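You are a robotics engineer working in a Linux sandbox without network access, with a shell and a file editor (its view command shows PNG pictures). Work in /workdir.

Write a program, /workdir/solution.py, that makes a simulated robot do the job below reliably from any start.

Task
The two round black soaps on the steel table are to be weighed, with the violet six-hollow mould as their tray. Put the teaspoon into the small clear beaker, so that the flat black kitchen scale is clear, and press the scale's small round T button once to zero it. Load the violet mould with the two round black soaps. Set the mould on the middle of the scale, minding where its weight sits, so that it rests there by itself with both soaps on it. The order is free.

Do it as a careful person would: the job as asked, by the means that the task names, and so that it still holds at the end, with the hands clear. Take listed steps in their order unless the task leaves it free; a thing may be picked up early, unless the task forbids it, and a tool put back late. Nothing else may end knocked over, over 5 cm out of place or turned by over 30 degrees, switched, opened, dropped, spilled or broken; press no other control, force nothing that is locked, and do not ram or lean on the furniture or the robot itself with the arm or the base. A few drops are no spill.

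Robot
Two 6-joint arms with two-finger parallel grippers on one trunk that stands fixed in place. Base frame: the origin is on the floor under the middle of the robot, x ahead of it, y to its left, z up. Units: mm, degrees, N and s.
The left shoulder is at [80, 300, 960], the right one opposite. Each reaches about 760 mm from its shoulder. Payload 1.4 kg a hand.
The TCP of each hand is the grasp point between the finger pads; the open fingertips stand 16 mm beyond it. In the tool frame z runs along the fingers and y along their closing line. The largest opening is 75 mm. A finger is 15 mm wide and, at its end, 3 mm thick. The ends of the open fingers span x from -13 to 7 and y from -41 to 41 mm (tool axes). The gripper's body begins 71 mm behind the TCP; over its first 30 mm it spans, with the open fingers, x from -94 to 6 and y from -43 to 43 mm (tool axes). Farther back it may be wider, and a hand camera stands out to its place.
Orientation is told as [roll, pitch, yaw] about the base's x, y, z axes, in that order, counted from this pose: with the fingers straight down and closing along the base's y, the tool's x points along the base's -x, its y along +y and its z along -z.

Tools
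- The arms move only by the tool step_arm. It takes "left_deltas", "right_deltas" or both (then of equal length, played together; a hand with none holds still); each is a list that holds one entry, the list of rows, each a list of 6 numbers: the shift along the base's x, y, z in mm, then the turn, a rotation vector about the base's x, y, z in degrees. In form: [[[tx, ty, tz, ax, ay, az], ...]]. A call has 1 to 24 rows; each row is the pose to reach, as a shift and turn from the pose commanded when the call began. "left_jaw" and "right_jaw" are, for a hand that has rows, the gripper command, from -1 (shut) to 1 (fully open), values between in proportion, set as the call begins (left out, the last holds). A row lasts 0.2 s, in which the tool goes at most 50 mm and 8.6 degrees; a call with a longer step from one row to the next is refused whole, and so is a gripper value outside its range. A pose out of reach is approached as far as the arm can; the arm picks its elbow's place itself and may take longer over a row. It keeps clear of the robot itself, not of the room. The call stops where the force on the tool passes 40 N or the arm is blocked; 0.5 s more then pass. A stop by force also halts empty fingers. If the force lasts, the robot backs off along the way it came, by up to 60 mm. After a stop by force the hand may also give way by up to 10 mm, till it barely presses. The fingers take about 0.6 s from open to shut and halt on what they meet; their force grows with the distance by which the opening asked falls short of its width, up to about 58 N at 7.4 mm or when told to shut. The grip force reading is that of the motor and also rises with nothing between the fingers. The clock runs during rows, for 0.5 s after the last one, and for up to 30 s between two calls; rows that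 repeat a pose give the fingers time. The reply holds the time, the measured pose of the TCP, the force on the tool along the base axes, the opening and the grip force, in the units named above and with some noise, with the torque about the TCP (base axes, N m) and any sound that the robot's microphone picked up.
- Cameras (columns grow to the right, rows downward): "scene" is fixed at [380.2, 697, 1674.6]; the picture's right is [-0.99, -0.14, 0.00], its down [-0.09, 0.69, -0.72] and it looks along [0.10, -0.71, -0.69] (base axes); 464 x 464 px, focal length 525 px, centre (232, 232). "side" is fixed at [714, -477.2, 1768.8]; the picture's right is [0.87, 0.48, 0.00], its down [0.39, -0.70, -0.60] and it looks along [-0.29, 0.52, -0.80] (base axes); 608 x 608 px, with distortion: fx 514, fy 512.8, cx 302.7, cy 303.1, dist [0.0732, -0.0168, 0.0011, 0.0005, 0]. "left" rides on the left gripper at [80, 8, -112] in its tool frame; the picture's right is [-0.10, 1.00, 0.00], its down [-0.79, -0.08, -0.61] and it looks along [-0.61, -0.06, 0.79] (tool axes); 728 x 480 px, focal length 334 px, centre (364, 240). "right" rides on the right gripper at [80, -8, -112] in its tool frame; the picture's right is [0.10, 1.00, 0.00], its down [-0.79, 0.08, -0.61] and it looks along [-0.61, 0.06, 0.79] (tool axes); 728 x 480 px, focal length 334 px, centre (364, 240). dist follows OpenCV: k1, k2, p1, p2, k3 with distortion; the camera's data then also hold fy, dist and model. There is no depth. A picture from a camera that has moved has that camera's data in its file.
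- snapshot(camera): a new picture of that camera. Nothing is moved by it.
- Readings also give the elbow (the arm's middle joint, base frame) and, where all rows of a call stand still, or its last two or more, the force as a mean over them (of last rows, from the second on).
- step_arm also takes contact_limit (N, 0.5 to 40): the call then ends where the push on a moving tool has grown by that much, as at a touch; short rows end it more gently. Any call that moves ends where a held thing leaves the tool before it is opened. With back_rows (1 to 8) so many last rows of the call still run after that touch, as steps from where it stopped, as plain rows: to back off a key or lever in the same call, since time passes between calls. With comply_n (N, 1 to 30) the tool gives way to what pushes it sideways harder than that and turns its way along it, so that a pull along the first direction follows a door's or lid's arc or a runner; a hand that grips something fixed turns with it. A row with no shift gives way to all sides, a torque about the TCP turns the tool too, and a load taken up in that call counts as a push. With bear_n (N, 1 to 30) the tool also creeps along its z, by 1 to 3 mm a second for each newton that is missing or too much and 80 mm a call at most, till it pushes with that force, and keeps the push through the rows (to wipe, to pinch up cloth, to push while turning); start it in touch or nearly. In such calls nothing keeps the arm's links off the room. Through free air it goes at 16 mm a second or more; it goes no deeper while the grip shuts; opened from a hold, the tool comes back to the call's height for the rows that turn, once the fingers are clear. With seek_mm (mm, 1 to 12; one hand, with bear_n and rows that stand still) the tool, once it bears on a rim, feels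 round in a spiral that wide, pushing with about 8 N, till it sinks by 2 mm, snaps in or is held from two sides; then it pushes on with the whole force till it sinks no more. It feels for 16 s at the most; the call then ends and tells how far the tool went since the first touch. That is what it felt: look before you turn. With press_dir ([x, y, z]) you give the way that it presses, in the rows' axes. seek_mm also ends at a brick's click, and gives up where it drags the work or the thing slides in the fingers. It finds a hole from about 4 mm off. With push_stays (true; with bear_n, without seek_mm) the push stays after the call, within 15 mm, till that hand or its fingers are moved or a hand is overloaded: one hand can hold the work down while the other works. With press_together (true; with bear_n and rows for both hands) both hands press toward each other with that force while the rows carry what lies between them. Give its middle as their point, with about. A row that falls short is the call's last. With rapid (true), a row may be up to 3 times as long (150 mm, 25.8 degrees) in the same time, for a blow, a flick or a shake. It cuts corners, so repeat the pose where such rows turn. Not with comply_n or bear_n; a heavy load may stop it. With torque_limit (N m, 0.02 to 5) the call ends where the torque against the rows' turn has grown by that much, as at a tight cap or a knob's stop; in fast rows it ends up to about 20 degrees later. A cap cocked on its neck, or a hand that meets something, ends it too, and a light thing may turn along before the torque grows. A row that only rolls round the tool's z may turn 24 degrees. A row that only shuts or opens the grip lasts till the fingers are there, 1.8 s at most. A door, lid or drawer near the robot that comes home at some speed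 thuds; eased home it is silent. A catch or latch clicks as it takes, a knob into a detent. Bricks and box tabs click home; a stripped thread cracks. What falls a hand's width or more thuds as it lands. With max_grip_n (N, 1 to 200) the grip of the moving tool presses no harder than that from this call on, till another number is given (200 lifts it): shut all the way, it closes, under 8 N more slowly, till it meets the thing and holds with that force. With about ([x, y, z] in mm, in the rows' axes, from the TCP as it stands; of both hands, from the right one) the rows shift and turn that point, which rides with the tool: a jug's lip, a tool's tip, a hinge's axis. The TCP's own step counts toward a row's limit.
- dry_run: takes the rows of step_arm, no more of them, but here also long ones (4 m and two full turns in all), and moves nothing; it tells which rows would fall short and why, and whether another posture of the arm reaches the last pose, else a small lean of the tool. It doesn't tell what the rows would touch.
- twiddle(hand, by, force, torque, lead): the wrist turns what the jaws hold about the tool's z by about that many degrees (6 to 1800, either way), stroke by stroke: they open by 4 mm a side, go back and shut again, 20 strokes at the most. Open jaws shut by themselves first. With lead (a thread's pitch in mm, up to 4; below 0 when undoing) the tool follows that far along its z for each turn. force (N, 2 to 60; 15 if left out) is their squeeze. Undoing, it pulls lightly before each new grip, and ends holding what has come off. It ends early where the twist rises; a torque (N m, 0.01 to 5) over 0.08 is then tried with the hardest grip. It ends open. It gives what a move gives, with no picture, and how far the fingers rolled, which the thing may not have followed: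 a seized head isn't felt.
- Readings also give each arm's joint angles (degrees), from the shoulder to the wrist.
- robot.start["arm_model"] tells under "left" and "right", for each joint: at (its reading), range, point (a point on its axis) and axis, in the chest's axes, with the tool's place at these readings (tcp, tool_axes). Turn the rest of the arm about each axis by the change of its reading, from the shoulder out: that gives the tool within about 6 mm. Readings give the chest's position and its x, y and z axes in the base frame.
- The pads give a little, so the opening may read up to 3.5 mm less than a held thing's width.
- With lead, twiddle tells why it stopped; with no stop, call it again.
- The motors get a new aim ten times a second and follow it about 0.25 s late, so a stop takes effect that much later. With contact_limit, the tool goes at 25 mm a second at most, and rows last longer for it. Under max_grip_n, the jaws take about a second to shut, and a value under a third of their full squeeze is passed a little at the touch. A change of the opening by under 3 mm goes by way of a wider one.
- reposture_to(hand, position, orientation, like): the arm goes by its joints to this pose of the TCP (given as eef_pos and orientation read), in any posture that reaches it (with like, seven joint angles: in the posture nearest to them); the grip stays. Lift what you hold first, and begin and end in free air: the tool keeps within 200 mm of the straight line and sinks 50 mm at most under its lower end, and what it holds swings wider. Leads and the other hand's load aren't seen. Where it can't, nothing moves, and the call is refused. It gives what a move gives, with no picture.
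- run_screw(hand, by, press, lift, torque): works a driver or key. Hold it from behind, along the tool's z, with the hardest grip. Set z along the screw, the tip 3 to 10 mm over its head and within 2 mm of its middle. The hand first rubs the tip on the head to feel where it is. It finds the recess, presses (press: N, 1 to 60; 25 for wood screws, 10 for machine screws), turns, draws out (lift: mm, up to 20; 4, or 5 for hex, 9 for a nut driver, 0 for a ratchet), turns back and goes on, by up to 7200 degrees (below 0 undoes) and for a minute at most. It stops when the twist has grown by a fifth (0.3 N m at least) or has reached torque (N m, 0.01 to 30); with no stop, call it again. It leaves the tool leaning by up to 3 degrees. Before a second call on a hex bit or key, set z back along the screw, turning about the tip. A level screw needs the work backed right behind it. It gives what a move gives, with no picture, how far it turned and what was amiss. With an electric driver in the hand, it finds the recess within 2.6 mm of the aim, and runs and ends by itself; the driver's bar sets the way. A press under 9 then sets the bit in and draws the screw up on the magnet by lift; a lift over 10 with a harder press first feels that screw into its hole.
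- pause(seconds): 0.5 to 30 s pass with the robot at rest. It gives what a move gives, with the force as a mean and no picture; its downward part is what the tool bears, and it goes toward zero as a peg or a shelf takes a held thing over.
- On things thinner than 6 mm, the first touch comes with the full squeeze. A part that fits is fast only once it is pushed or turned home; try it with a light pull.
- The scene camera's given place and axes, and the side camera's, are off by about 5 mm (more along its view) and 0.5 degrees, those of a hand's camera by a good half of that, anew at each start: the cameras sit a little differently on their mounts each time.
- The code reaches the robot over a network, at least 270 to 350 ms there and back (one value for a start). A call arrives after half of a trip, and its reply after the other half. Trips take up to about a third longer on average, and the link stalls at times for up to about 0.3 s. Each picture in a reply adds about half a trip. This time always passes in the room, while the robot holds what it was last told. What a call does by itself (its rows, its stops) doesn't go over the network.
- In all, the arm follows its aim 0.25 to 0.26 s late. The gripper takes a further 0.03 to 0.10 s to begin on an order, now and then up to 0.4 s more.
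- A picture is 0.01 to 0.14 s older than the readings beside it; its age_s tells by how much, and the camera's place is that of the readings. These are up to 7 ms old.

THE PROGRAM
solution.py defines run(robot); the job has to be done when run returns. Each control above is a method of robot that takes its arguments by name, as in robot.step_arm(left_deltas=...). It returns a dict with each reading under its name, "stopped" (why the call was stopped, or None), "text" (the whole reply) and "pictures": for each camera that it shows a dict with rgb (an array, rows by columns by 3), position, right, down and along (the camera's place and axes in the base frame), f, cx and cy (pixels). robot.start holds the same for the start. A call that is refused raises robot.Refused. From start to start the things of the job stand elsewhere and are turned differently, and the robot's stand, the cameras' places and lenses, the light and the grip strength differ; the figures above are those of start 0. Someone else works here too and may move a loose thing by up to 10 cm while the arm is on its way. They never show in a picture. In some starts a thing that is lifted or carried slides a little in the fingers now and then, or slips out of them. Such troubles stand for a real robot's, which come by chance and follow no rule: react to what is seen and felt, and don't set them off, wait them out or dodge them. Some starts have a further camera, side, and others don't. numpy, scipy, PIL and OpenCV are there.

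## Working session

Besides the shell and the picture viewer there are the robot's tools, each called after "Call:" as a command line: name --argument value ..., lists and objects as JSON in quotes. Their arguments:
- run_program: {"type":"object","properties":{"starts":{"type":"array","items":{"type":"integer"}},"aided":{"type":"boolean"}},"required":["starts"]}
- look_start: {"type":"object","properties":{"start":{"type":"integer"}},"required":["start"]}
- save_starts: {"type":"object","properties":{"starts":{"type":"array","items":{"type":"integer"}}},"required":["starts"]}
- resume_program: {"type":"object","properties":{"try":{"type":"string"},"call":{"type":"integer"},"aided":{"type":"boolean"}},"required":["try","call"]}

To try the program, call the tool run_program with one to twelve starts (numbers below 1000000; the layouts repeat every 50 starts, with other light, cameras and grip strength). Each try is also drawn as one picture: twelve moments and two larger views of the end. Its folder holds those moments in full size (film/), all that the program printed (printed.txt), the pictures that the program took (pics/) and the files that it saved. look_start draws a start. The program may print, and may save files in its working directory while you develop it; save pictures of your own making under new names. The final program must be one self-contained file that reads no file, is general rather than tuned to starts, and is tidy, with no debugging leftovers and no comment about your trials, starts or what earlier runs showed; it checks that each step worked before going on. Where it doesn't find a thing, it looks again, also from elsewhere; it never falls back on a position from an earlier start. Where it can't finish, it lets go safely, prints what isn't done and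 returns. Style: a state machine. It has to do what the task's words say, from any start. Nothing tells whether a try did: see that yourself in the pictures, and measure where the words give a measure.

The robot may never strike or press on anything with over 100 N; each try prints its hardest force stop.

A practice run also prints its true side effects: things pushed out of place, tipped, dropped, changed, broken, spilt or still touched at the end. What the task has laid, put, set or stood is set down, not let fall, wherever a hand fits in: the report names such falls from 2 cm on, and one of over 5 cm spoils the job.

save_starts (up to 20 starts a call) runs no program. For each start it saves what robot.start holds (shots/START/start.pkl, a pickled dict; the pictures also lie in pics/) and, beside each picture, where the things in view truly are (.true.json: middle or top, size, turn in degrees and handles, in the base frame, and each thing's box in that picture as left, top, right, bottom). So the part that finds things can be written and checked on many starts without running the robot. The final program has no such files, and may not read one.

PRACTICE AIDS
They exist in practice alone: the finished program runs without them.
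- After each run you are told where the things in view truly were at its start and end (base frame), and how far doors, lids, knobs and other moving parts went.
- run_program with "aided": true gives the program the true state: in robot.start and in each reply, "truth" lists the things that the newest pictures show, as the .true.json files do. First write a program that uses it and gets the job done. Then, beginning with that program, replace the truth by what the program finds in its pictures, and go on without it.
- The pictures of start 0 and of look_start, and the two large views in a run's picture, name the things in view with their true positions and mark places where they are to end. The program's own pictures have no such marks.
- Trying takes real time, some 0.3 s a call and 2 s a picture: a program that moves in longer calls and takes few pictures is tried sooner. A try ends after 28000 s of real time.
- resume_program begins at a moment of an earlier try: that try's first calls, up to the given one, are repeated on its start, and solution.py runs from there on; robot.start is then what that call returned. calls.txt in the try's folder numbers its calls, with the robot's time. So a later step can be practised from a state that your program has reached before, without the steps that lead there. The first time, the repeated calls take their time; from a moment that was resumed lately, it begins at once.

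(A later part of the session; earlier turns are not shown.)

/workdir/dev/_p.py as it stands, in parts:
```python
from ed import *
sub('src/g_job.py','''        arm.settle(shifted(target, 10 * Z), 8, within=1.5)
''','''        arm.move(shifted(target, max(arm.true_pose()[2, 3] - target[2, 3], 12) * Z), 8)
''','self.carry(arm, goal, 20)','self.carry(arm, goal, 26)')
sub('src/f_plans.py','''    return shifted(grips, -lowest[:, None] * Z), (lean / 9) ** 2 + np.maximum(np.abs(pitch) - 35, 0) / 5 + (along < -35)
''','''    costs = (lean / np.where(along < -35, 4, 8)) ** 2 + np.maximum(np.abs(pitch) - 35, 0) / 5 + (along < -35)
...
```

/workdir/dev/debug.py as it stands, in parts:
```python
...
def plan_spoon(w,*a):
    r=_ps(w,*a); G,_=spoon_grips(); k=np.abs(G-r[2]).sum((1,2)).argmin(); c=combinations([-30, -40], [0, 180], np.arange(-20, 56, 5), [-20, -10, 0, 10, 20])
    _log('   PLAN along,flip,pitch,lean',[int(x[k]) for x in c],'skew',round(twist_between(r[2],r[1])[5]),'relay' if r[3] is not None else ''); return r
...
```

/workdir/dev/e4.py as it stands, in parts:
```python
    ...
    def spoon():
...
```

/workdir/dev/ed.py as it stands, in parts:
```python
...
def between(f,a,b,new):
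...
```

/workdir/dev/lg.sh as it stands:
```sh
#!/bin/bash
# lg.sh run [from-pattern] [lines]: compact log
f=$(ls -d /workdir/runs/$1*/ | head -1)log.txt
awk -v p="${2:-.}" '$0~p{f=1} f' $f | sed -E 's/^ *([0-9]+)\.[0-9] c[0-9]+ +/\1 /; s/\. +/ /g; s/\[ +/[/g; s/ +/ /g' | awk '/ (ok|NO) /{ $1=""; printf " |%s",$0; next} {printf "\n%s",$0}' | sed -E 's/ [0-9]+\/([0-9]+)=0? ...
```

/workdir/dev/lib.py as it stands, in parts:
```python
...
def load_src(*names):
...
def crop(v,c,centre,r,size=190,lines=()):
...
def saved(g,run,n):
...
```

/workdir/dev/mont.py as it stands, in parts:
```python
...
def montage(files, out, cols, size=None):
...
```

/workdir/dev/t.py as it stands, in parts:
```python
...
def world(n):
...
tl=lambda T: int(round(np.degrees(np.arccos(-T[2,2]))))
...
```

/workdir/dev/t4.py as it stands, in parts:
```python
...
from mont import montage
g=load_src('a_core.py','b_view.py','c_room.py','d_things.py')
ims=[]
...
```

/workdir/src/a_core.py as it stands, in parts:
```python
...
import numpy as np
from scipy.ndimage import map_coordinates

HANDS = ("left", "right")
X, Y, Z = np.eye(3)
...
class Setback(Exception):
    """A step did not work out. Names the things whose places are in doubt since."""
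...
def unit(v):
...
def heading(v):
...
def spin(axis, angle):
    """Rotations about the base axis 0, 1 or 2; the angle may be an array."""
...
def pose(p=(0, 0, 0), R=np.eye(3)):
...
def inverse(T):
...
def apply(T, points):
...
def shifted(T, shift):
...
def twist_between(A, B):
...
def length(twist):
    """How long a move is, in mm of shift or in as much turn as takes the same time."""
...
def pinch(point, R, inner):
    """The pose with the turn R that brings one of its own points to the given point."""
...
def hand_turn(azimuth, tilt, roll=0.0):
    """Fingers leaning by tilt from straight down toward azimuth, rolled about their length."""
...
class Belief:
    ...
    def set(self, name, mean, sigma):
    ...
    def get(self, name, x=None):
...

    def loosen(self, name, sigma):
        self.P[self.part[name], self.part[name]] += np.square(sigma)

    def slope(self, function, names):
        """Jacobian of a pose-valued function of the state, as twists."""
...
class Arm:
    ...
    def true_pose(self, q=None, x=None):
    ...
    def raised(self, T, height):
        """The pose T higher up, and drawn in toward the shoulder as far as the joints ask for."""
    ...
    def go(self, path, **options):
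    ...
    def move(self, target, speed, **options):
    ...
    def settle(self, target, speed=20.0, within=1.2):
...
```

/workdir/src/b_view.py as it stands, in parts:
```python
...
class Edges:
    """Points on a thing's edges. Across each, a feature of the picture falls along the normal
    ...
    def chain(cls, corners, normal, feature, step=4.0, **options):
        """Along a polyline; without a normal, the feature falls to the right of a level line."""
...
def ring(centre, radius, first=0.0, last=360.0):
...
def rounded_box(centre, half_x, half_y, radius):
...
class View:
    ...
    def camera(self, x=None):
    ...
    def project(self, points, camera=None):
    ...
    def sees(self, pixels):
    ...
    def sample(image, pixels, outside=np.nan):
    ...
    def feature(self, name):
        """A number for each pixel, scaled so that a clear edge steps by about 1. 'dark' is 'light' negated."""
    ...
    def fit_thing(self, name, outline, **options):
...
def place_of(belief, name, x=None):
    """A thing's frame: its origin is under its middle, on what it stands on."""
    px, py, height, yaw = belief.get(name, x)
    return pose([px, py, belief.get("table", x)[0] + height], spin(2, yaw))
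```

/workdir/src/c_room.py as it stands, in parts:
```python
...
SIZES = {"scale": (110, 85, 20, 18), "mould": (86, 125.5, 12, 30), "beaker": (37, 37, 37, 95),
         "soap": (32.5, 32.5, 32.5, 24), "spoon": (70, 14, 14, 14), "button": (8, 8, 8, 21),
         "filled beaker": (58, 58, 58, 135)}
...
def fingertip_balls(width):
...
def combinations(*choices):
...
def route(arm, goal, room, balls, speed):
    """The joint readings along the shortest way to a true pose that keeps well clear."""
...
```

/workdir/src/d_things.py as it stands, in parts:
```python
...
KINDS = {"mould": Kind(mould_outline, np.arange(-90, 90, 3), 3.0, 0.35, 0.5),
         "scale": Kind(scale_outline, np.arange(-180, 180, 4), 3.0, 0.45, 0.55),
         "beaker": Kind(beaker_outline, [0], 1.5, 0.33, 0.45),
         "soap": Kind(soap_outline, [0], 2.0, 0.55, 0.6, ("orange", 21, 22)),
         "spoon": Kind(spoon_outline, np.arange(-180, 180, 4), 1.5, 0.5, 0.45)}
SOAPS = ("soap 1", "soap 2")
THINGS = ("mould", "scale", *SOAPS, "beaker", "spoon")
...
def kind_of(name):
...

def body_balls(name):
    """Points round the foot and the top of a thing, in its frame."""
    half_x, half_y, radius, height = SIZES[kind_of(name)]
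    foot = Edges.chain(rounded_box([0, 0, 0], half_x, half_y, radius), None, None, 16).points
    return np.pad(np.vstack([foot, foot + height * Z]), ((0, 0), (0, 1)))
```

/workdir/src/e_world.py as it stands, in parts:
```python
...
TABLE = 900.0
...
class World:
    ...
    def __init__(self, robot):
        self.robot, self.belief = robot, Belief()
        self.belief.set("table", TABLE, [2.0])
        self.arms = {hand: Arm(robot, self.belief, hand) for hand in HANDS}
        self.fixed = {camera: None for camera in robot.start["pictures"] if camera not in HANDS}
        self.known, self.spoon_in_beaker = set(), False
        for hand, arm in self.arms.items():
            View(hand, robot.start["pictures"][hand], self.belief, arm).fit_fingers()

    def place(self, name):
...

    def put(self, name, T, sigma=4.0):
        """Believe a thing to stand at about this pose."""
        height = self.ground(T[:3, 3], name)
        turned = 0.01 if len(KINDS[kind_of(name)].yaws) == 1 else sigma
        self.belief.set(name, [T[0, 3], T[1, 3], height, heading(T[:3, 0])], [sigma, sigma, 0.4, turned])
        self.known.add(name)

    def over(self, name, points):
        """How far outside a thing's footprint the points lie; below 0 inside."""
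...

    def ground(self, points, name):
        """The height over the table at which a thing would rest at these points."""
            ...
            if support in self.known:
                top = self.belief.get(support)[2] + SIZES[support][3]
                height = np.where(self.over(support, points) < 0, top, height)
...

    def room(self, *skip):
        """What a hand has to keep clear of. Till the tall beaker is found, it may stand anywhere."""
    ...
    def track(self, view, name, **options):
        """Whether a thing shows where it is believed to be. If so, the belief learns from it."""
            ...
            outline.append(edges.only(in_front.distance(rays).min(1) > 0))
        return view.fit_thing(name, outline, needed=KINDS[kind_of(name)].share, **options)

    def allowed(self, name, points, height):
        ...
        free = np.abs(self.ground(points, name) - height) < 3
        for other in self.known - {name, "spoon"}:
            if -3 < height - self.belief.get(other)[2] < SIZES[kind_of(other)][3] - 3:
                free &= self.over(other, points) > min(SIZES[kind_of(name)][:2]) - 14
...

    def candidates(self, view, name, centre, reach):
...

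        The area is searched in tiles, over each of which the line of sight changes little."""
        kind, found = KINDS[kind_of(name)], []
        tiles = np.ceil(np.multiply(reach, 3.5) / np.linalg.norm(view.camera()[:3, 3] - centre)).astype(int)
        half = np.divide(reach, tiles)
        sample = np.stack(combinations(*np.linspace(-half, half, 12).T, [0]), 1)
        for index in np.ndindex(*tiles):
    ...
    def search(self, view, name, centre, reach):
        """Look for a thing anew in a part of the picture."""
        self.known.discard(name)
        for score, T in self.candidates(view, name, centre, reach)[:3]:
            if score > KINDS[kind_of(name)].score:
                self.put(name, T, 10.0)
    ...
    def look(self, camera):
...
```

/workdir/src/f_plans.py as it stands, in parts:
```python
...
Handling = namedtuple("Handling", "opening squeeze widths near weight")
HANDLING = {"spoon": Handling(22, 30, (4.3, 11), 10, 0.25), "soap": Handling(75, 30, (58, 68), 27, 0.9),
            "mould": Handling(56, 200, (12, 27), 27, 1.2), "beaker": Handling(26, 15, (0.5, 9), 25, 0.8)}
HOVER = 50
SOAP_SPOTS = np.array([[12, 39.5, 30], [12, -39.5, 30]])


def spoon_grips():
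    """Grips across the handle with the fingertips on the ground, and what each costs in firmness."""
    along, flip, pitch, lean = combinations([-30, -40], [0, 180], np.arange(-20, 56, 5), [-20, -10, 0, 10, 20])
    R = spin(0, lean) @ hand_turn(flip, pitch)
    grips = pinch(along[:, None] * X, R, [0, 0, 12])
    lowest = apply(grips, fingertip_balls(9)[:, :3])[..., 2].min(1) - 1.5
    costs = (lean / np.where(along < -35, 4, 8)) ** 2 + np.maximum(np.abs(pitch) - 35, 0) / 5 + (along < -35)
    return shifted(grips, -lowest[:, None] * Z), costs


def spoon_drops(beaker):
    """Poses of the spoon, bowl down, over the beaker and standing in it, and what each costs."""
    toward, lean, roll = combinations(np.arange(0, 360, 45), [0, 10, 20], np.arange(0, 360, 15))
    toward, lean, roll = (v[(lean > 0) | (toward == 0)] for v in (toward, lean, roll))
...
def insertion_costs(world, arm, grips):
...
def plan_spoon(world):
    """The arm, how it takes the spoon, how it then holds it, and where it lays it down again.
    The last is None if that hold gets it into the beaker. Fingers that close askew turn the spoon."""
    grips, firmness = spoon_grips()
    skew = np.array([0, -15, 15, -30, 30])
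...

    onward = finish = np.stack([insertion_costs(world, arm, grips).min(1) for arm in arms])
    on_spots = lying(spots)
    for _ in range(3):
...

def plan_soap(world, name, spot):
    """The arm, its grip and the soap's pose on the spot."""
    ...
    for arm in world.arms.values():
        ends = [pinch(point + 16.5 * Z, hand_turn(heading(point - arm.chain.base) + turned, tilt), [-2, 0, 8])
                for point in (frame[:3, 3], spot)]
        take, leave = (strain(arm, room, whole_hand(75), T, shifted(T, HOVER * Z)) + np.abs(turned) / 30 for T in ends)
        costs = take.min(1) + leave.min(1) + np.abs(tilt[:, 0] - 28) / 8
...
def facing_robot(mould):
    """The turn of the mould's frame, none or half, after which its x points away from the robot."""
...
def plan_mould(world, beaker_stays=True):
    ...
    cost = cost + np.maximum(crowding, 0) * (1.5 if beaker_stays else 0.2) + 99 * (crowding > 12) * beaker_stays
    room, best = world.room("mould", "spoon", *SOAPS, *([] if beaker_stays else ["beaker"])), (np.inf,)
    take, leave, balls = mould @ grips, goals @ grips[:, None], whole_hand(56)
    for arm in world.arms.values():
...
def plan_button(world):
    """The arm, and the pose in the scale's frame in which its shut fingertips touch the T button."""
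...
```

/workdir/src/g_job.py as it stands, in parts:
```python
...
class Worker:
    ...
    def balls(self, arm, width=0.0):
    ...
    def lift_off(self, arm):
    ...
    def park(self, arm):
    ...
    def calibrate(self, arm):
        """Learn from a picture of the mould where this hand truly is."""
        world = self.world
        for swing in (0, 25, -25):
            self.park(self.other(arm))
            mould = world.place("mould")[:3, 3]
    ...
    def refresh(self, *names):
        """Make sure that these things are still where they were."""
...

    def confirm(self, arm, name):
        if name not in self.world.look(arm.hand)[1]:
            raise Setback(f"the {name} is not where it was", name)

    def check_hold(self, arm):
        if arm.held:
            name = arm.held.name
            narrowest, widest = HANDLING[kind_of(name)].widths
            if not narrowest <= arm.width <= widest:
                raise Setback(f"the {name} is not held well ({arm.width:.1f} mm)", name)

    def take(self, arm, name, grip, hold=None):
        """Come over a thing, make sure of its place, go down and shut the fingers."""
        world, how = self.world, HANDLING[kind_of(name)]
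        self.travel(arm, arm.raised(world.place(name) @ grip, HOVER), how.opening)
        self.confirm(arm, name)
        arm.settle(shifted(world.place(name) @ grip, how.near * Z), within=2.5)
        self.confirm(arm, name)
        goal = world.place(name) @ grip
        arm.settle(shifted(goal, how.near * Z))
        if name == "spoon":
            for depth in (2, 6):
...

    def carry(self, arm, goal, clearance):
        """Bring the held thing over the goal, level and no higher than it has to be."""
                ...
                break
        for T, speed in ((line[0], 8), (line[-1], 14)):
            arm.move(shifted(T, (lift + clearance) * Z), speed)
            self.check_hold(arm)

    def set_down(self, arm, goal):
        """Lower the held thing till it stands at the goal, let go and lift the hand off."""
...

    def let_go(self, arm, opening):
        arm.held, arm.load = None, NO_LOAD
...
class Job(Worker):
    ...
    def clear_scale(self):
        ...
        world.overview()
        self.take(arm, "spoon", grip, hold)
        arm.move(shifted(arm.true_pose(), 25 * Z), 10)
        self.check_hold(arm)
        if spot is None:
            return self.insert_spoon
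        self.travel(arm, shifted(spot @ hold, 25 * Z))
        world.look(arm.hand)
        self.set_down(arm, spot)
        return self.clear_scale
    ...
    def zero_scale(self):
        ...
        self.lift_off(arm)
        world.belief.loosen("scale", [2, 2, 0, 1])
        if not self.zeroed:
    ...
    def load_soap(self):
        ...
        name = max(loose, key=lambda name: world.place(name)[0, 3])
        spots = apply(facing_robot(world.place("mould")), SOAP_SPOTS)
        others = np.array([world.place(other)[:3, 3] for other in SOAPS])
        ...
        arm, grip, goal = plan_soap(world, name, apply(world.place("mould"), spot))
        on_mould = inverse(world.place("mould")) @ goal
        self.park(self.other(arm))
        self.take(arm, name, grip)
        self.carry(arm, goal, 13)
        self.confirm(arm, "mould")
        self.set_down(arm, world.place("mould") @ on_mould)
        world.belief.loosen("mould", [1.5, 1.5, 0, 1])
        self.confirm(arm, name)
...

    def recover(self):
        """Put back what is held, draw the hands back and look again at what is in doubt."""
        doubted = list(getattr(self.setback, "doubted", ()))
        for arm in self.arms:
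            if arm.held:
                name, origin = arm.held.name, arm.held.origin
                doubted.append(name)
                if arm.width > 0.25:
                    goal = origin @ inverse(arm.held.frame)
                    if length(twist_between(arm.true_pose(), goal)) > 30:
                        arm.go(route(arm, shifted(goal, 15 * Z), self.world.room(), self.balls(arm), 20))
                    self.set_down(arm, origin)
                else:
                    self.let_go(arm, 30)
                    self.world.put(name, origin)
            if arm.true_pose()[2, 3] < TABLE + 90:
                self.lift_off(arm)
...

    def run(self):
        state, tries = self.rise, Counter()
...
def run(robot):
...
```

```bash
cd /workdir/dev; cat > show.py <<'E'
# show.py cols size run:n:thing[:r] ... crops with the believed outline
from lib import *
from mont import montage
g=load_src('a_core.py','b_view.py','c_room.py','d_things.py')
ims=[]
for a in sys.argv[3:]:
    run,n,name,*r=a.split(':'); run=run.replace('.','_start'); v,d=saved(g,run,int(n)); name=name.replace('_',' '); P=d['places'][name]; c=v.camera()
    v.rgb[v.free==0]*=.75
    L=[g['apply'](P,e.points) for e in g['KINDS'][name.split()[0]].outline(g['apply'](g['inverse'](P),c[:3,3]))]
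    im=crop(v,c,P[:3,3]+[0,0,10],float(r[0]) if r else 90,int(sys.argv[2]),L); cv2.putText(im,a,(4,14),0,.45,(0,255,0)); ims.append(im)
montage(ims,'m.png',int(sys.argv[1]))
E
python3 show.py 4 340 020.2:17:spoon 020.6:17:spoon 020.1:62:spoon 020.3:50:spoon 020.0:47:soap_1 020.12:43:mould:170 020.12:45:mould:170 020.12:46:mould:170; ./lg.sh 020_start12 'recover' 60 | grep -E 'pic|cand|find' | head -12 | cut -c1-200
```

```text
162 -- find soap 2
164 pic 43 right | NO mould n148 .15 s1 [6.6 -32.3] -4 | NO soap 1 n23 1.00 s0 [-3.5 -2.3] | NO soap 2 n55 .04 s0 [116.2 -2.5]
164 cand soap 2 [(0.49, [549.0, -179.0, 931.0]), (0.11, [653.0, -475.0, 900.0]), (0.09, [711.0, -329.0, 900.0])]
166 pic 44 right | NO mould n205 .20 s3 [6.6 -32.3] -4 | ok scale n39 1.00 s0 [-4.1 -2.9] 1 | ok soap 1 n26 1.00 s1 [-3.6 -2.5]
166 cand soap 2 [(0.44, [543.0, -197.0, 931.0]), (0.08, [769.0, -349.0, 900.0]), (0.05, [593.0, -191.0, 931.0])]
166 pic 45 scene
166 pic 46 side
166 cand soap 2 [(0.67, [552.0, -170.0, 931.0]), (0.31, [492.0, 62.0, 917.0]), (0.23, [388.0, 316.0, 900.0])]
166 cand soap 2 [(0.51, [552.0, -188.0, 931.0]), (0.27, [490.0, 138.0, 917.0]), (0.23, [786.0, 334.0, 900.0])]
171 pic 47 right | NO mould n264 .12 s1 [6.6 -32.3] -4 | ok scale n121 .85 s6 [-3.7 -2.1] 0 | NO beaker n14 .00 s0 [-6.5 0.6]
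171 cand soap 2 [(0.64, [547.0, -179.0, 931.0]), (0.62, [549.0, -179.0, 931.0]), (0.43, [551.0, -173.0, 931.0])] | NO soap 2 n55 .29 s0 [-7 -4.] | NO soap 2 n55 .29 s0 [-5 -4.]
173 pic 48 right | NO mould n267 .12 s1 [6.5 -32.1] -4 | ok scale n125 1.00 s10 [-3.5 -1.7] 0
```

View /workdir/dev/m.png

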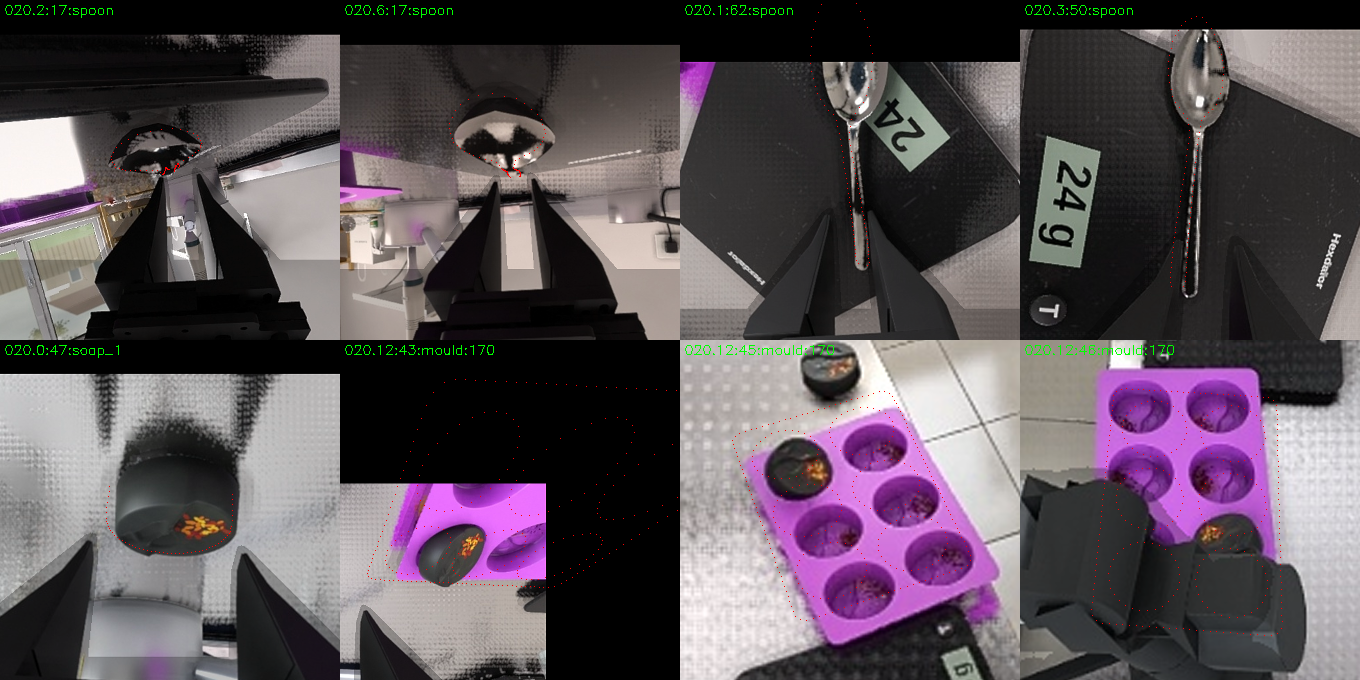

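```bash
cd /workdir/dev; ./p <<'E'
sub('src/a_core.py','from scipy.ndimage import map_coordinates\n','from scipy.ndimage import map_coordinates\nfrom scipy.optimize import linprog\n',
'''    def loosen(self, name, sigma):
        self.P[self.part[name], self.part[name]] += np.square(sigma)
''','''    def loosen(self, name, sigma):
        i = self.part[name][:len(sigma)]
        self.P[i, i] += np.square(sigma)
''')
sub('src/b_view.py','''    px, py, height, yaw = belief.get(name, x)
    return pose([px, py, belief.get("table", x)[0] + height], spin(2, yaw))''','''    px, py, yaw, height, rise_x, rise_y = belief.get(name, x)
    return pose([px, py, belief.get("table", x)[0] + height], spin(1, -rise_x) @ spin(0, rise_y) @ spin(2, yaw))''')
between('src/e_world.py','    def put(self','    def over(self','''    def height(self, name):
        return self.belief.get(name)[3]

    def put(self, name, T, sigma=4.0):
        """Believe a thing to rest at about this place and heading, level or propped up on another."""
        yaw, kind = heading(T[:3, 0]), kind_of(name)
        foot = footprint(kind) @ spin(2, yaw).T
        ground = self.ground(T[:3, 3] + foot, name)
        rests = np.tile([ground[0], 0, 0], (5, 1))
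        if np.ptp(ground) > 0:
            planes = np.c_[np.ones(len(foot)), np.radians(foot[:, :2])]
            middles = 0.2 * np.array([0 * X, X, -X, Y, -Y]) * SIZES[kind][:3] @ spin(2, yaw).T
            rests = np.array([linprog([1, *np.radians(middle[:2])], -planes, -ground, bounds=(None, None)).x
                              for middle in middles])
        doubt = 0.5 * np.ptp(rests, axis=0) + 0.3 * np.abs(rests[0, 1:]).max() + [0.4, 0.01, 0.01]
        turned = sigma if len(KINDS[kind].yaws) > 1 else 0.01
        self.belief.set(name, [*T[:2, 3], yaw, *rests[0]], [sigma, sigma, turned, *doubt])
        self.known.add(name)

''')
sub('src/e_world.py','top = self.belief.get(support)[2] + SIZES[support][3]','top = self.height(support) + SIZES[support][3]',
'if -3 < height - self.belief.get(other)[2] <','if -3 < height - self.height(other) <',
'''        for other in self.known - {name, "spoon"}:
''','''        props = {"scale" if name == "mould" else "mould"} if name in self.fallen else set()
        for other in self.known - {name, "spoon"} - props:
''',
'self.known, self.spoon_in_beaker = set(), False','self.known, self.fallen, self.spoon_in_beaker = set(), set(), False',
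'''        return view.fit_thing(name, outline, needed=KINDS[kind_of(name)].share, **options)
''','''        if view.fit_thing(name, outline, needed=KINDS[kind_of(name)].share, **options):
            return True
        return self.on_mould(name) and self.covered(view, name, frame[None, :3, 3])[0] > 0.85

    def on_mould(self, name):
        return name in SOAPS and "mould" in self.known and self.over("mould", self.place(name)[:3, 3]) < -22

    def covered(self, view, name, spots):
        """How much of the mould's violet is hidden where a soap would hide it at each of these spots."""
        mould, eye = self.place("mould"), view.camera()[:3, 3]
        points = spots[:, None] + np.vstack([ring(10 * Z, radius)[:-1:8] for radius in (9, 20)])
        rays = points - eye
        behind = eye + rays * ((apply(mould, 30 * Z) - eye) @ mould[:3, 2] / (rays @ mould[:3, 2]))[..., None]
        pixels = view.project(points)
        usable = view.sees(pixels) & (self.over("mould", behind) < -3)
        for other in self.known & set(SOAPS) - {name}:
            middle = self.place(other)[:3, 3] + 12 * Z
            usable &= np.linalg.norm(np.cross(unit(rays), middle - eye), axis=-1) > 38
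        black = usable & (view.sample(view.feature("violet"), pixels) < 1.1)
        return black.sum(1) / np.maximum(usable.sum(1), 12)

    def search_hollows(self, view, name):
        """Look for a soap that has sunk askew into the mould."""
        spots = apply(self.place("mould"), np.stack(combinations(np.arange(-60, 61, 4), np.arange(-100, 101, 4), 30), 1))
        shares = self.covered(view, name, spots)
        if shares.max() > 0.9:
            near = np.linalg.norm(spots - spots[shares.argmax()], axis=1) < 40
            self.put(name, pose(spots[near & (shares > 0.9)].mean(0)))
        return name in self.known
''',
'''                self.known.discard(name)
        return False
''','''                self.known.discard(name)
        return name in SOAPS and name in self.fallen and "mould" in self.known and self.search_hollows(view, name)
''',
'''        kind, found = KINDS[kind_of(name)], []
''','''        kind, found = KINDS[kind_of(name)], []
        if name in self.fallen:
            kind = kind._replace(mark=None)
''')
between('src/d_things.py','def body_balls',None,'''def footprint(kind):
    """Points round and under a thing's foot, in its frame."""
    half_x, half_y, radius, _ = SIZES[kind]
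    rim = Edges.chain(rounded_box([0, 0, 0], half_x, half_y, radius), None, None, 10).points
    return np.vstack([rim * share for share in (1, 0.8, 0.6, 0.4, 0.2)])


def body_balls(name):
    """Points round the foot and the top of a thing, in its frame."""
    half_x, half_y, radius, height = SIZES[kind_of(name)]
    foot = Edges.chain(rounded_box([0, 0, 0], half_x, half_y, radius), None, None, 16).points
    return np.pad(np.vstack([foot, foot + height * Z]), ((0, 0), (0, 1)))
''')
between('src/f_plans.py','def spoon_grips','def spoon_drops','''def spoon_grips():
    """Grips with the fingertips on the ground, and what each costs in firmness.

    Fingers that lean to the side roll the flat handle. Such grips take the neck and serve only to turn the spoon."""
    along, flip, pitch, lean = np.hstack([combinations([-30, -40], [0, 180], np.arange(-20, 56, 5), [-5, 0, 5]),
                                          combinations(0, [0, 180], np.arange(-20, 51, 10), np.arange(-30, 31, 10))])
    grips = pinch(along[:, None] * X, spin(0, lean) @ hand_turn(flip, pitch), [0, 0, 12])
    lowest = apply(grips, fingertip_balls(9)[:, :3])[..., 2].min(1) - 1.5
    costs = np.where(along < 0, (lean / 3) ** 2, 2 + (lean / 9) ** 2) + (np.maximum(np.abs(pitch) - 35, 0) / 6) ** 2
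    return shifted(grips, -lowest[:, None] * Z), costs + (along < -35), along < 0


''')
sub('src/f_plans.py','grips, firmness = spoon_grips()','grips, firmness, on_handle = spoon_grips()',
'''    onward = finish = np.stack([insertion_costs(world, arm, grips).min(1) for arm in arms])
''','''    finish = np.full((len(arms), len(grips)), np.inf)
    finish[:, on_handle] = [insertion_costs(world, arm, grips[on_handle]).min(1) for arm in arms]
    onward = finish
''','(4.3, 11)','(0.6, 11)')
between('src/f_plans.py','SOAP_SPOTS','\n\ndef spoon_grips','')
sub('src/f_plans.py','def plan_soap(world, name, spot):','''def soap_spot(world, name):
    """Where on the mould a soap goes: on its middle rib, beside the other one and in balance with it."""
    mould = world.place("mould") @ facing_robot(world.place("mould"))
    other = SOAPS[1 - SOAPS.index(name)]
    there = apply(inverse(mould), world.place(other)[:3, 3])
    if not world.on_mould(other):
        there = np.array([10, np.copysign(39.5, there[1]), 30])
    spots = np.linspace([10, -79, 30], [10, 79, 30], 17)
    crowding = np.maximum(77 - np.linalg.norm((spots - there)[:, :2], axis=1), 0)
    off_crossing = np.abs(np.abs(spots[:, 1]) - 39.5)
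    return apply(mould, spots[(10 * crowding + 0.4 * np.abs(spots[:, 1] + there[1]) + off_crossing).argmin()])


def plan_soap(world, name, spot):''',
'''        ends = [pinch(point + 16.5 * Z, hand_turn(heading(point - arm.chain.base) + turned, tilt), [-2, 0, 8])
                for point in (frame[:3, 3], spot)]
''','''        ends = [pinch(16.5 * Z, hand_turn(heading(point - arm.chain.base) + turned, tilt), [-2, 0, 8])
                for point in (frame[:3, 3], spot)]
        ends = [frame @ pose(R=spin(2, -heading(frame[:3, 0]))) @ ends[0], shifted(ends[1], spot)]
''',
'''    room, best = world.room("mould", "spoon", *SOAPS, *([] if beaker_stays else ["beaker"])), (np.inf,)
''','''    room, best = world.room("mould", "spoon", *([] if beaker_stays else ["beaker", *SOAPS])), (np.inf,)
''')
between('src/g_job.py','    def confirm(self','    def take(self','''    def confirm(self, arm, name):
        """Make sure with the hand's camera that a thing is where it was, give or take a nudge."""
        view, seen = self.world.look(arm.hand)
        if name not in seen:
            self.world.belief.loosen(name, [5, 5, 4 * (name not in SOAPS)])
            if not self.world.track(view, name, reach=24):
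                raise Setback(f"the {name} is not where it was", name)

    def check_hold(self, arm):
        if arm.held:
            name = arm.held.name
            narrowest, widest = HANDLING[kind_of(name)].widths
            if not narrowest <= arm.width <= widest:
                raise Setback(f"the {name} is not held well ({arm.width:.1f} mm)", name)

''')
sub('src/g_job.py','''        arm.settle(shifted(world.place(name) @ grip, how.near * Z), within=2.5)
''','''        close = max(how.near, 60 - (grip @ arm.mount)[2, 3])
        arm.settle(arm.raised(world.place(name) @ grip, close), within=2.5)
''',
'''        if spot is None:
            return self.insert_spoon
''','''        if spot is None:
            if arm.width < 4.3:
                raise Setback("the spoon has rolled in the fingers")
            return self.insert_spoon
''',
'''        self.take(arm, "spoon", grip, hold)
        arm.move(shifted(arm.true_pose(), 25 * Z), 10)''','''        self.take(arm, "spoon", grip, hold)
        arm.move(arm.raised(arm.true_pose(), 25), 10)''',
'''        world = self.world
        return [name for name in SOAPS if world.over("mould", world.place(name)[:3, 3]) > -25]
''','''        return [name for name in SOAPS if not self.world.on_mould(name)]
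''','[2, 2, 0, 1]','[2, 2, 1]','[1.5, 1.5, 0, 1]','[1.5, 1.5, 1]','self.carry(arm, goal, 13)','self.carry(arm, goal, 18)','(line[-1], 14)','(line[-1], 11)')
between('src/g_job.py','        spots = apply(facing_robot','        on_mould = inverse','''        arm, grip, goal = plan_soap(world, name, soap_spot(world, name))
''')
between('src/g_job.py','    def recover(self','    def run(self','''    def recover(self):
        """Put back what is held, draw the hands back and look again at what is in doubt."""
        doubted = list(getattr(self.setback, "doubted", ()))
        for arm in self.arms:
            if arm.held:
                doubted.append(arm.held.name)
                if not self.put_back(arm):
                    doubted = ["mould", "scale", *SOAPS, *doubted]
            if arm.true_pose()[2, 3] < TABLE + 90:
                self.lift_off(arm)
        for arm in self.arms:
            self.park(arm)
        self.refresh(*(name for name in THINGS if name in doubted))
        return self.choose

''')
sub('src/g_job.py','''    def let_go(self''','''    def put_back(self, arm):
        """Set the held thing down where it was taken. False if it has fallen out of the fingers."""
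        name, frame, origin = arm.held
        strayed = length(twist_between(arm.true_pose() @ frame, origin))
        if "left the tool" in str(arm.reply["stopped"]) or arm.width < 0.3:
            self.let_go(arm, HANDLING[kind_of(name)].opening)
            self.world.put(name, arm.true_pose() @ frame, 12.0)
            self.world.fallen.add(name)
            return False
        if strayed > 40:
            if name == "spoon":
                arm.go(route(arm, arm.raised(origin @ inverse(frame), 20), self.world.room(), self.balls(arm), 20))
            else:
                self.carry(arm, origin, 15, checked=False)
        self.set_down(arm, origin)
        return True

    def let_go(self''','def carry(self, arm, goal, clearance):','def carry(self, arm, goal, clearance, checked=True):',
'''            arm.move(shifted(T, (lift + clearance) * Z), speed)
            self.check_hold(arm)''','''            arm.move(shifted(T, (lift + clearance) * Z), speed)
            if checked:
                self.check_hold(arm)''')
sub('dev/debug.py',"G,_=spoon_grips(); k=np.abs(G-r[2]).sum((1,2)).argmin(); c=combinations([-30, -40], [0, 180], np.arange(-20, 56, 5), [-20, -10, 0, 10, 20])",
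"G=spoon_grips()[0]; k=np.abs(G-r[2]).sum((1,2)).argmin(); c=np.hstack([combinations([-30, -40], [0, 180], np.arange(-20, 56, 5), [-5, 0, 5]),combinations(0, [0, 180], np.arange(-20, 51, 10), np.arange(-30, 31, 10))])")
E
cat t.py
```

```text
built
from lib import *; import time
from types import SimpleNamespace as NS
g=load_src('a_core.py','b_view.py','c_room.py','d_things.py','e_world.py','f_plans.py'); globals().update(g)
def world(n):
    w=World(NS(start=start(n))); T=truth(n); P=lambda t,y=0: pose([*t['centre'][:2],900],spin(2,y))
    w.put('scale',P(T['scale'][0])); w.put('mould',P(T['mould'][0])); w.put('beaker',P(T['beaker'][0])); w.put('spoon',P(T['teaspoon'][0],T['teaspoon'][0]['yaw']))
    for k,t in enumerate(sorted(T['soap'],key=lambda t:-t['centre'][0])): w.put(SOAPS[k],P(t))
    return w
tl=lambda T: int(round(np.degrees(np.arccos(-T[2,2]))))
if __name__=='__main__':
  for n in ALL[int(sys.argv[1])::2]:
    w=world(n); t0=time.time(); o=[str(n)]
    try:
        a,G,goal,cr=plan_mould(w,False); o.append(f'crowd {cr:.0f}')
        for k in range(5):
            a,G,S=plan_spoon(w); o.append(f'{a.hand[0]}:{"B" if G[0,0]<0 else "A"}{np.degrees(np.arcsin(G[0,2])):.0f},{np.degrees(np.arcsin(G[1,2])):.0f}')
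            if S is None: break
            w.put('spoon',S)
        w.known.discard('spoon'); w.spoon_in_beaker=True
        a,G=plan_button(w); o.append(f'| btn {a.hand[0]}{tl(G)}')
        for k in (0,1):
            a,G,S=plan_soap(w,SOAPS[k],apply(w.place('mould'),SOAP_SPOTS[k])); w.put(SOAPS[k],S); o.append(f'soap {a.hand[0]}{tl(G)}')
        a,G,goal,cr=plan_mould(w); r=inverse(w.place('scale'))@goal; o.append(f'| mould {a.hand[0]}{tl(G)} {G[1,3]} off {r[1,3]:.0f} yaw {heading(r[:3,0]):.0f} cr {cr:.0f}')
    except Setback as e: o.append(str(e))
    print(*o,f'{time.time()-t0:.0f}s',flush=True)
```

```bash
cd /workdir/dev; ./p <<'E'
sub('src/g_job.py','''        arm.settle(shifted(goal, how.near * Z))
''','''        arm.settle(world.place(name) @ shifted(grip, how.near * Z))
''')
sub('dev/t.py','''            a,G,S=plan_spoon(w); o.append(f'{a.hand[0]}:{"B" if G[0,0]<0 else "A"}{np.degrees(np.arcsin(G[0,2])):.0f},{np.degrees(np.arcsin(G[1,2])):.0f}')''',
'''            a,G0,G,S=plan_spoon(w); sk=twist_between(G,G0)[5]; o.append(f'{a.hand[0]}:{"B" if G[0,0]<0 else "A"}{np.degrees(np.arcsin(G[0,2])):.0f},{np.degrees(np.arcsin(G[1,2])):.0f}'+('N' if G[0,3]>-18 else '')+(f's{sk:.0f}' if abs(sk)>1 else ''))''',
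"apply(w.place('mould'),SOAP_SPOTS[k])","soap_spot(w,SOAPS[k])","o.append(f'crowd {cr:.0f}')","o.append('CROWD'*(cr>8)); cr>8 and w.put('beaker',shifted(w.place('beaker'),min(cr+4,38)*Y))",
"o.append(f'| btn {a.hand[0]}{tl(G)}')","","; o.append(f'soap {a.hand[0]}{tl(G)}')","","""f'| mould {a.hand[0]}{tl(G)} {G[1,3]} off {r[1,3]:.0f} yaw {heading(r[:3,0]):.0f} cr {cr:.0f}'""","""f'| {a.hand[0]}{tl(G)} {r[1,3]:.0f}/{heading(r[:3,0]):.0f}'""","print(*o,f'{time.time()-t0:.0f}s',flush=True)","print(*o,end=' ;; ',flush=True)")
sub('dev/t.py',"a,G=plan_button(w); ","a,G=plan_button(w)")
E
(python3 t.py 0 > /tmp/a.txt & python3 t.py 1 > /tmp/b.txt; wait); cat /tmp/a.txt /tmp/b.txt
```

```text
builtTraceback (most recent call last):
  File "/workdir/dev/t.py", line 14, in <module>
    a,G,goal,cr=plan_mould(w,False); o.append('CROWD'*(cr>8)); cr>8 and w.put('beaker',shifted(w.place('beaker'),min(cr+4,38)*Y))
                                              ~~~~~~~^^~~~~~
TypeError: can't multiply sequence by non-int of type 'numpy.bool'
Traceback (most recent call last):
  File "/workdir/dev/t.py", line 14, in <module>
    a,G,goal,cr=plan_mould(w,False); o.append('CROWD'*(cr>8)); cr>8 and w.put('beaker',shifted(w.place('beaker'),min(cr+4,38)*Y))
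                                              ~~~~~~~^^~~~~~
TypeError: can't multiply sequence by non-int of type 'numpy.bool'
```

```bash
cd /workdir/dev; sed -i "s/'CROWD'\*(cr>8)/'CROWD'*int(cr>8)/" t.py; (python3 t.py 0 > /tmp/a.txt & python3 t.py 1 > /tmp/b.txt; wait); cat /tmp/a.txt /tmp/b.txt
```

```text
0  l:B40,0s-15 | l50 0/10 ;; 2  l:A-40,-8N l:A-20,-5 | l50 0/10 ;; 4  l:B40,0 | l50 0/10 ;; 6  l:A-40,0N l:A-20,5 | l50 0/10 ;; 8  l:B40,0 | r50 0/10 ;; 10  l:A-40,8N l:B20,19Ns15 l:A20,-0 | l55 0/10 ;; 12  l:A20,5 | l50 0/10 ;; 14  l:A20,-0s-15 | l50 0/30 ;; 17  l:B10,20N l:B30,0 | l50 0/10 ;; 19  l:A-40,8N l:A-20,5 | l50 0/10 ;; 21 CROWD l:B35,0 | r50 0/10 ;; 23  l:A-40,23N l:B10,20N l:A20,-0 | l50 0/5 ;; 25  r:B45,0 l:A20,-0 | l50 0/10 ;; 27  l:A-50,-3 l:A-20,5 | l50 0/10 ;; 29  l:A20,-5s-15 | r50 0/10 ;; 31  l:A-40,0 l:A-20,0 | l50 0/10 ;; 33  l:A-40,-15N l:B10,-29N l:B40,0 | l55 0/10 ;; 35  l:B30,0 | l50 0/10 ;; 37  l:A-40,0N l:A-20,5 | l50 0/35 ;; 39  l:B30,0 | l50 0/10 ;; 41  l:B50,3s15 | r50 0/10 ;; 43  l:B45,-4 | l55 0/10 ;; 45  l:B45,0s15 | l55 0/10 ;; 47  l:B35,0 | l50 0/10 ;; 49 CROWD l:B10,29N l:B35,4 | r50 0/10 ;; 1  l:A-40,8N l:A-20,0 | l50 0/10 ;; 3  l:A-40,-15N r:B40,0 l:B30,0 | r50 0/10 ;; 5  l:B30,0 | l50 0/10 ;; 7  l:B40,4 | l50 0/10 ;; 9  l:A-20,5 | l50 0/10 ;; 11 CROWD l:B35,0 | l50 0/10 ;; 13  l:A-20,5 | l50 0/10 ;; 15  l:B40,0 | l50 0/10 ;; 18  r:B40,0 l:A20,-0 | r50 -3/0 ;; 20  l:B35,0 | l50 0/10 ;; 22  l:B35,0 | l50 0/10 ;; 24  l:B35,-4 | l50 0/10 ;; 26  l:B50,-19Ns-30 l:A20,-5 | r50 0/0 ;; 28  l:A-35,0 l:A-5,5 | l50 0/10 ;; 30  r:B45,-4s-15 l:B40,0 | r50 0/10 ;; 32  l:A-20,19N l:B10,20N l:A20,-0 | l50 0/10 ;; 34  l:A20,5s15 | l50 0/10 ;; 36  l:A-35,0 l:A-5,5 | l50 0/10 ;; 38  l:B10,20N l:B30,0 | l50 0/10 ;; 40 CROWD l:B35,0 | l50 0/10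 ;; 42  l:B45,4 | l50 0/35 ;; 44  l:B-10,29N l:A20,-0 | l50 0/10 ;; 46  l:B35,0 | r50 0/10 ;; 48  l:B30,0 | l50 0/10 ;; 
```

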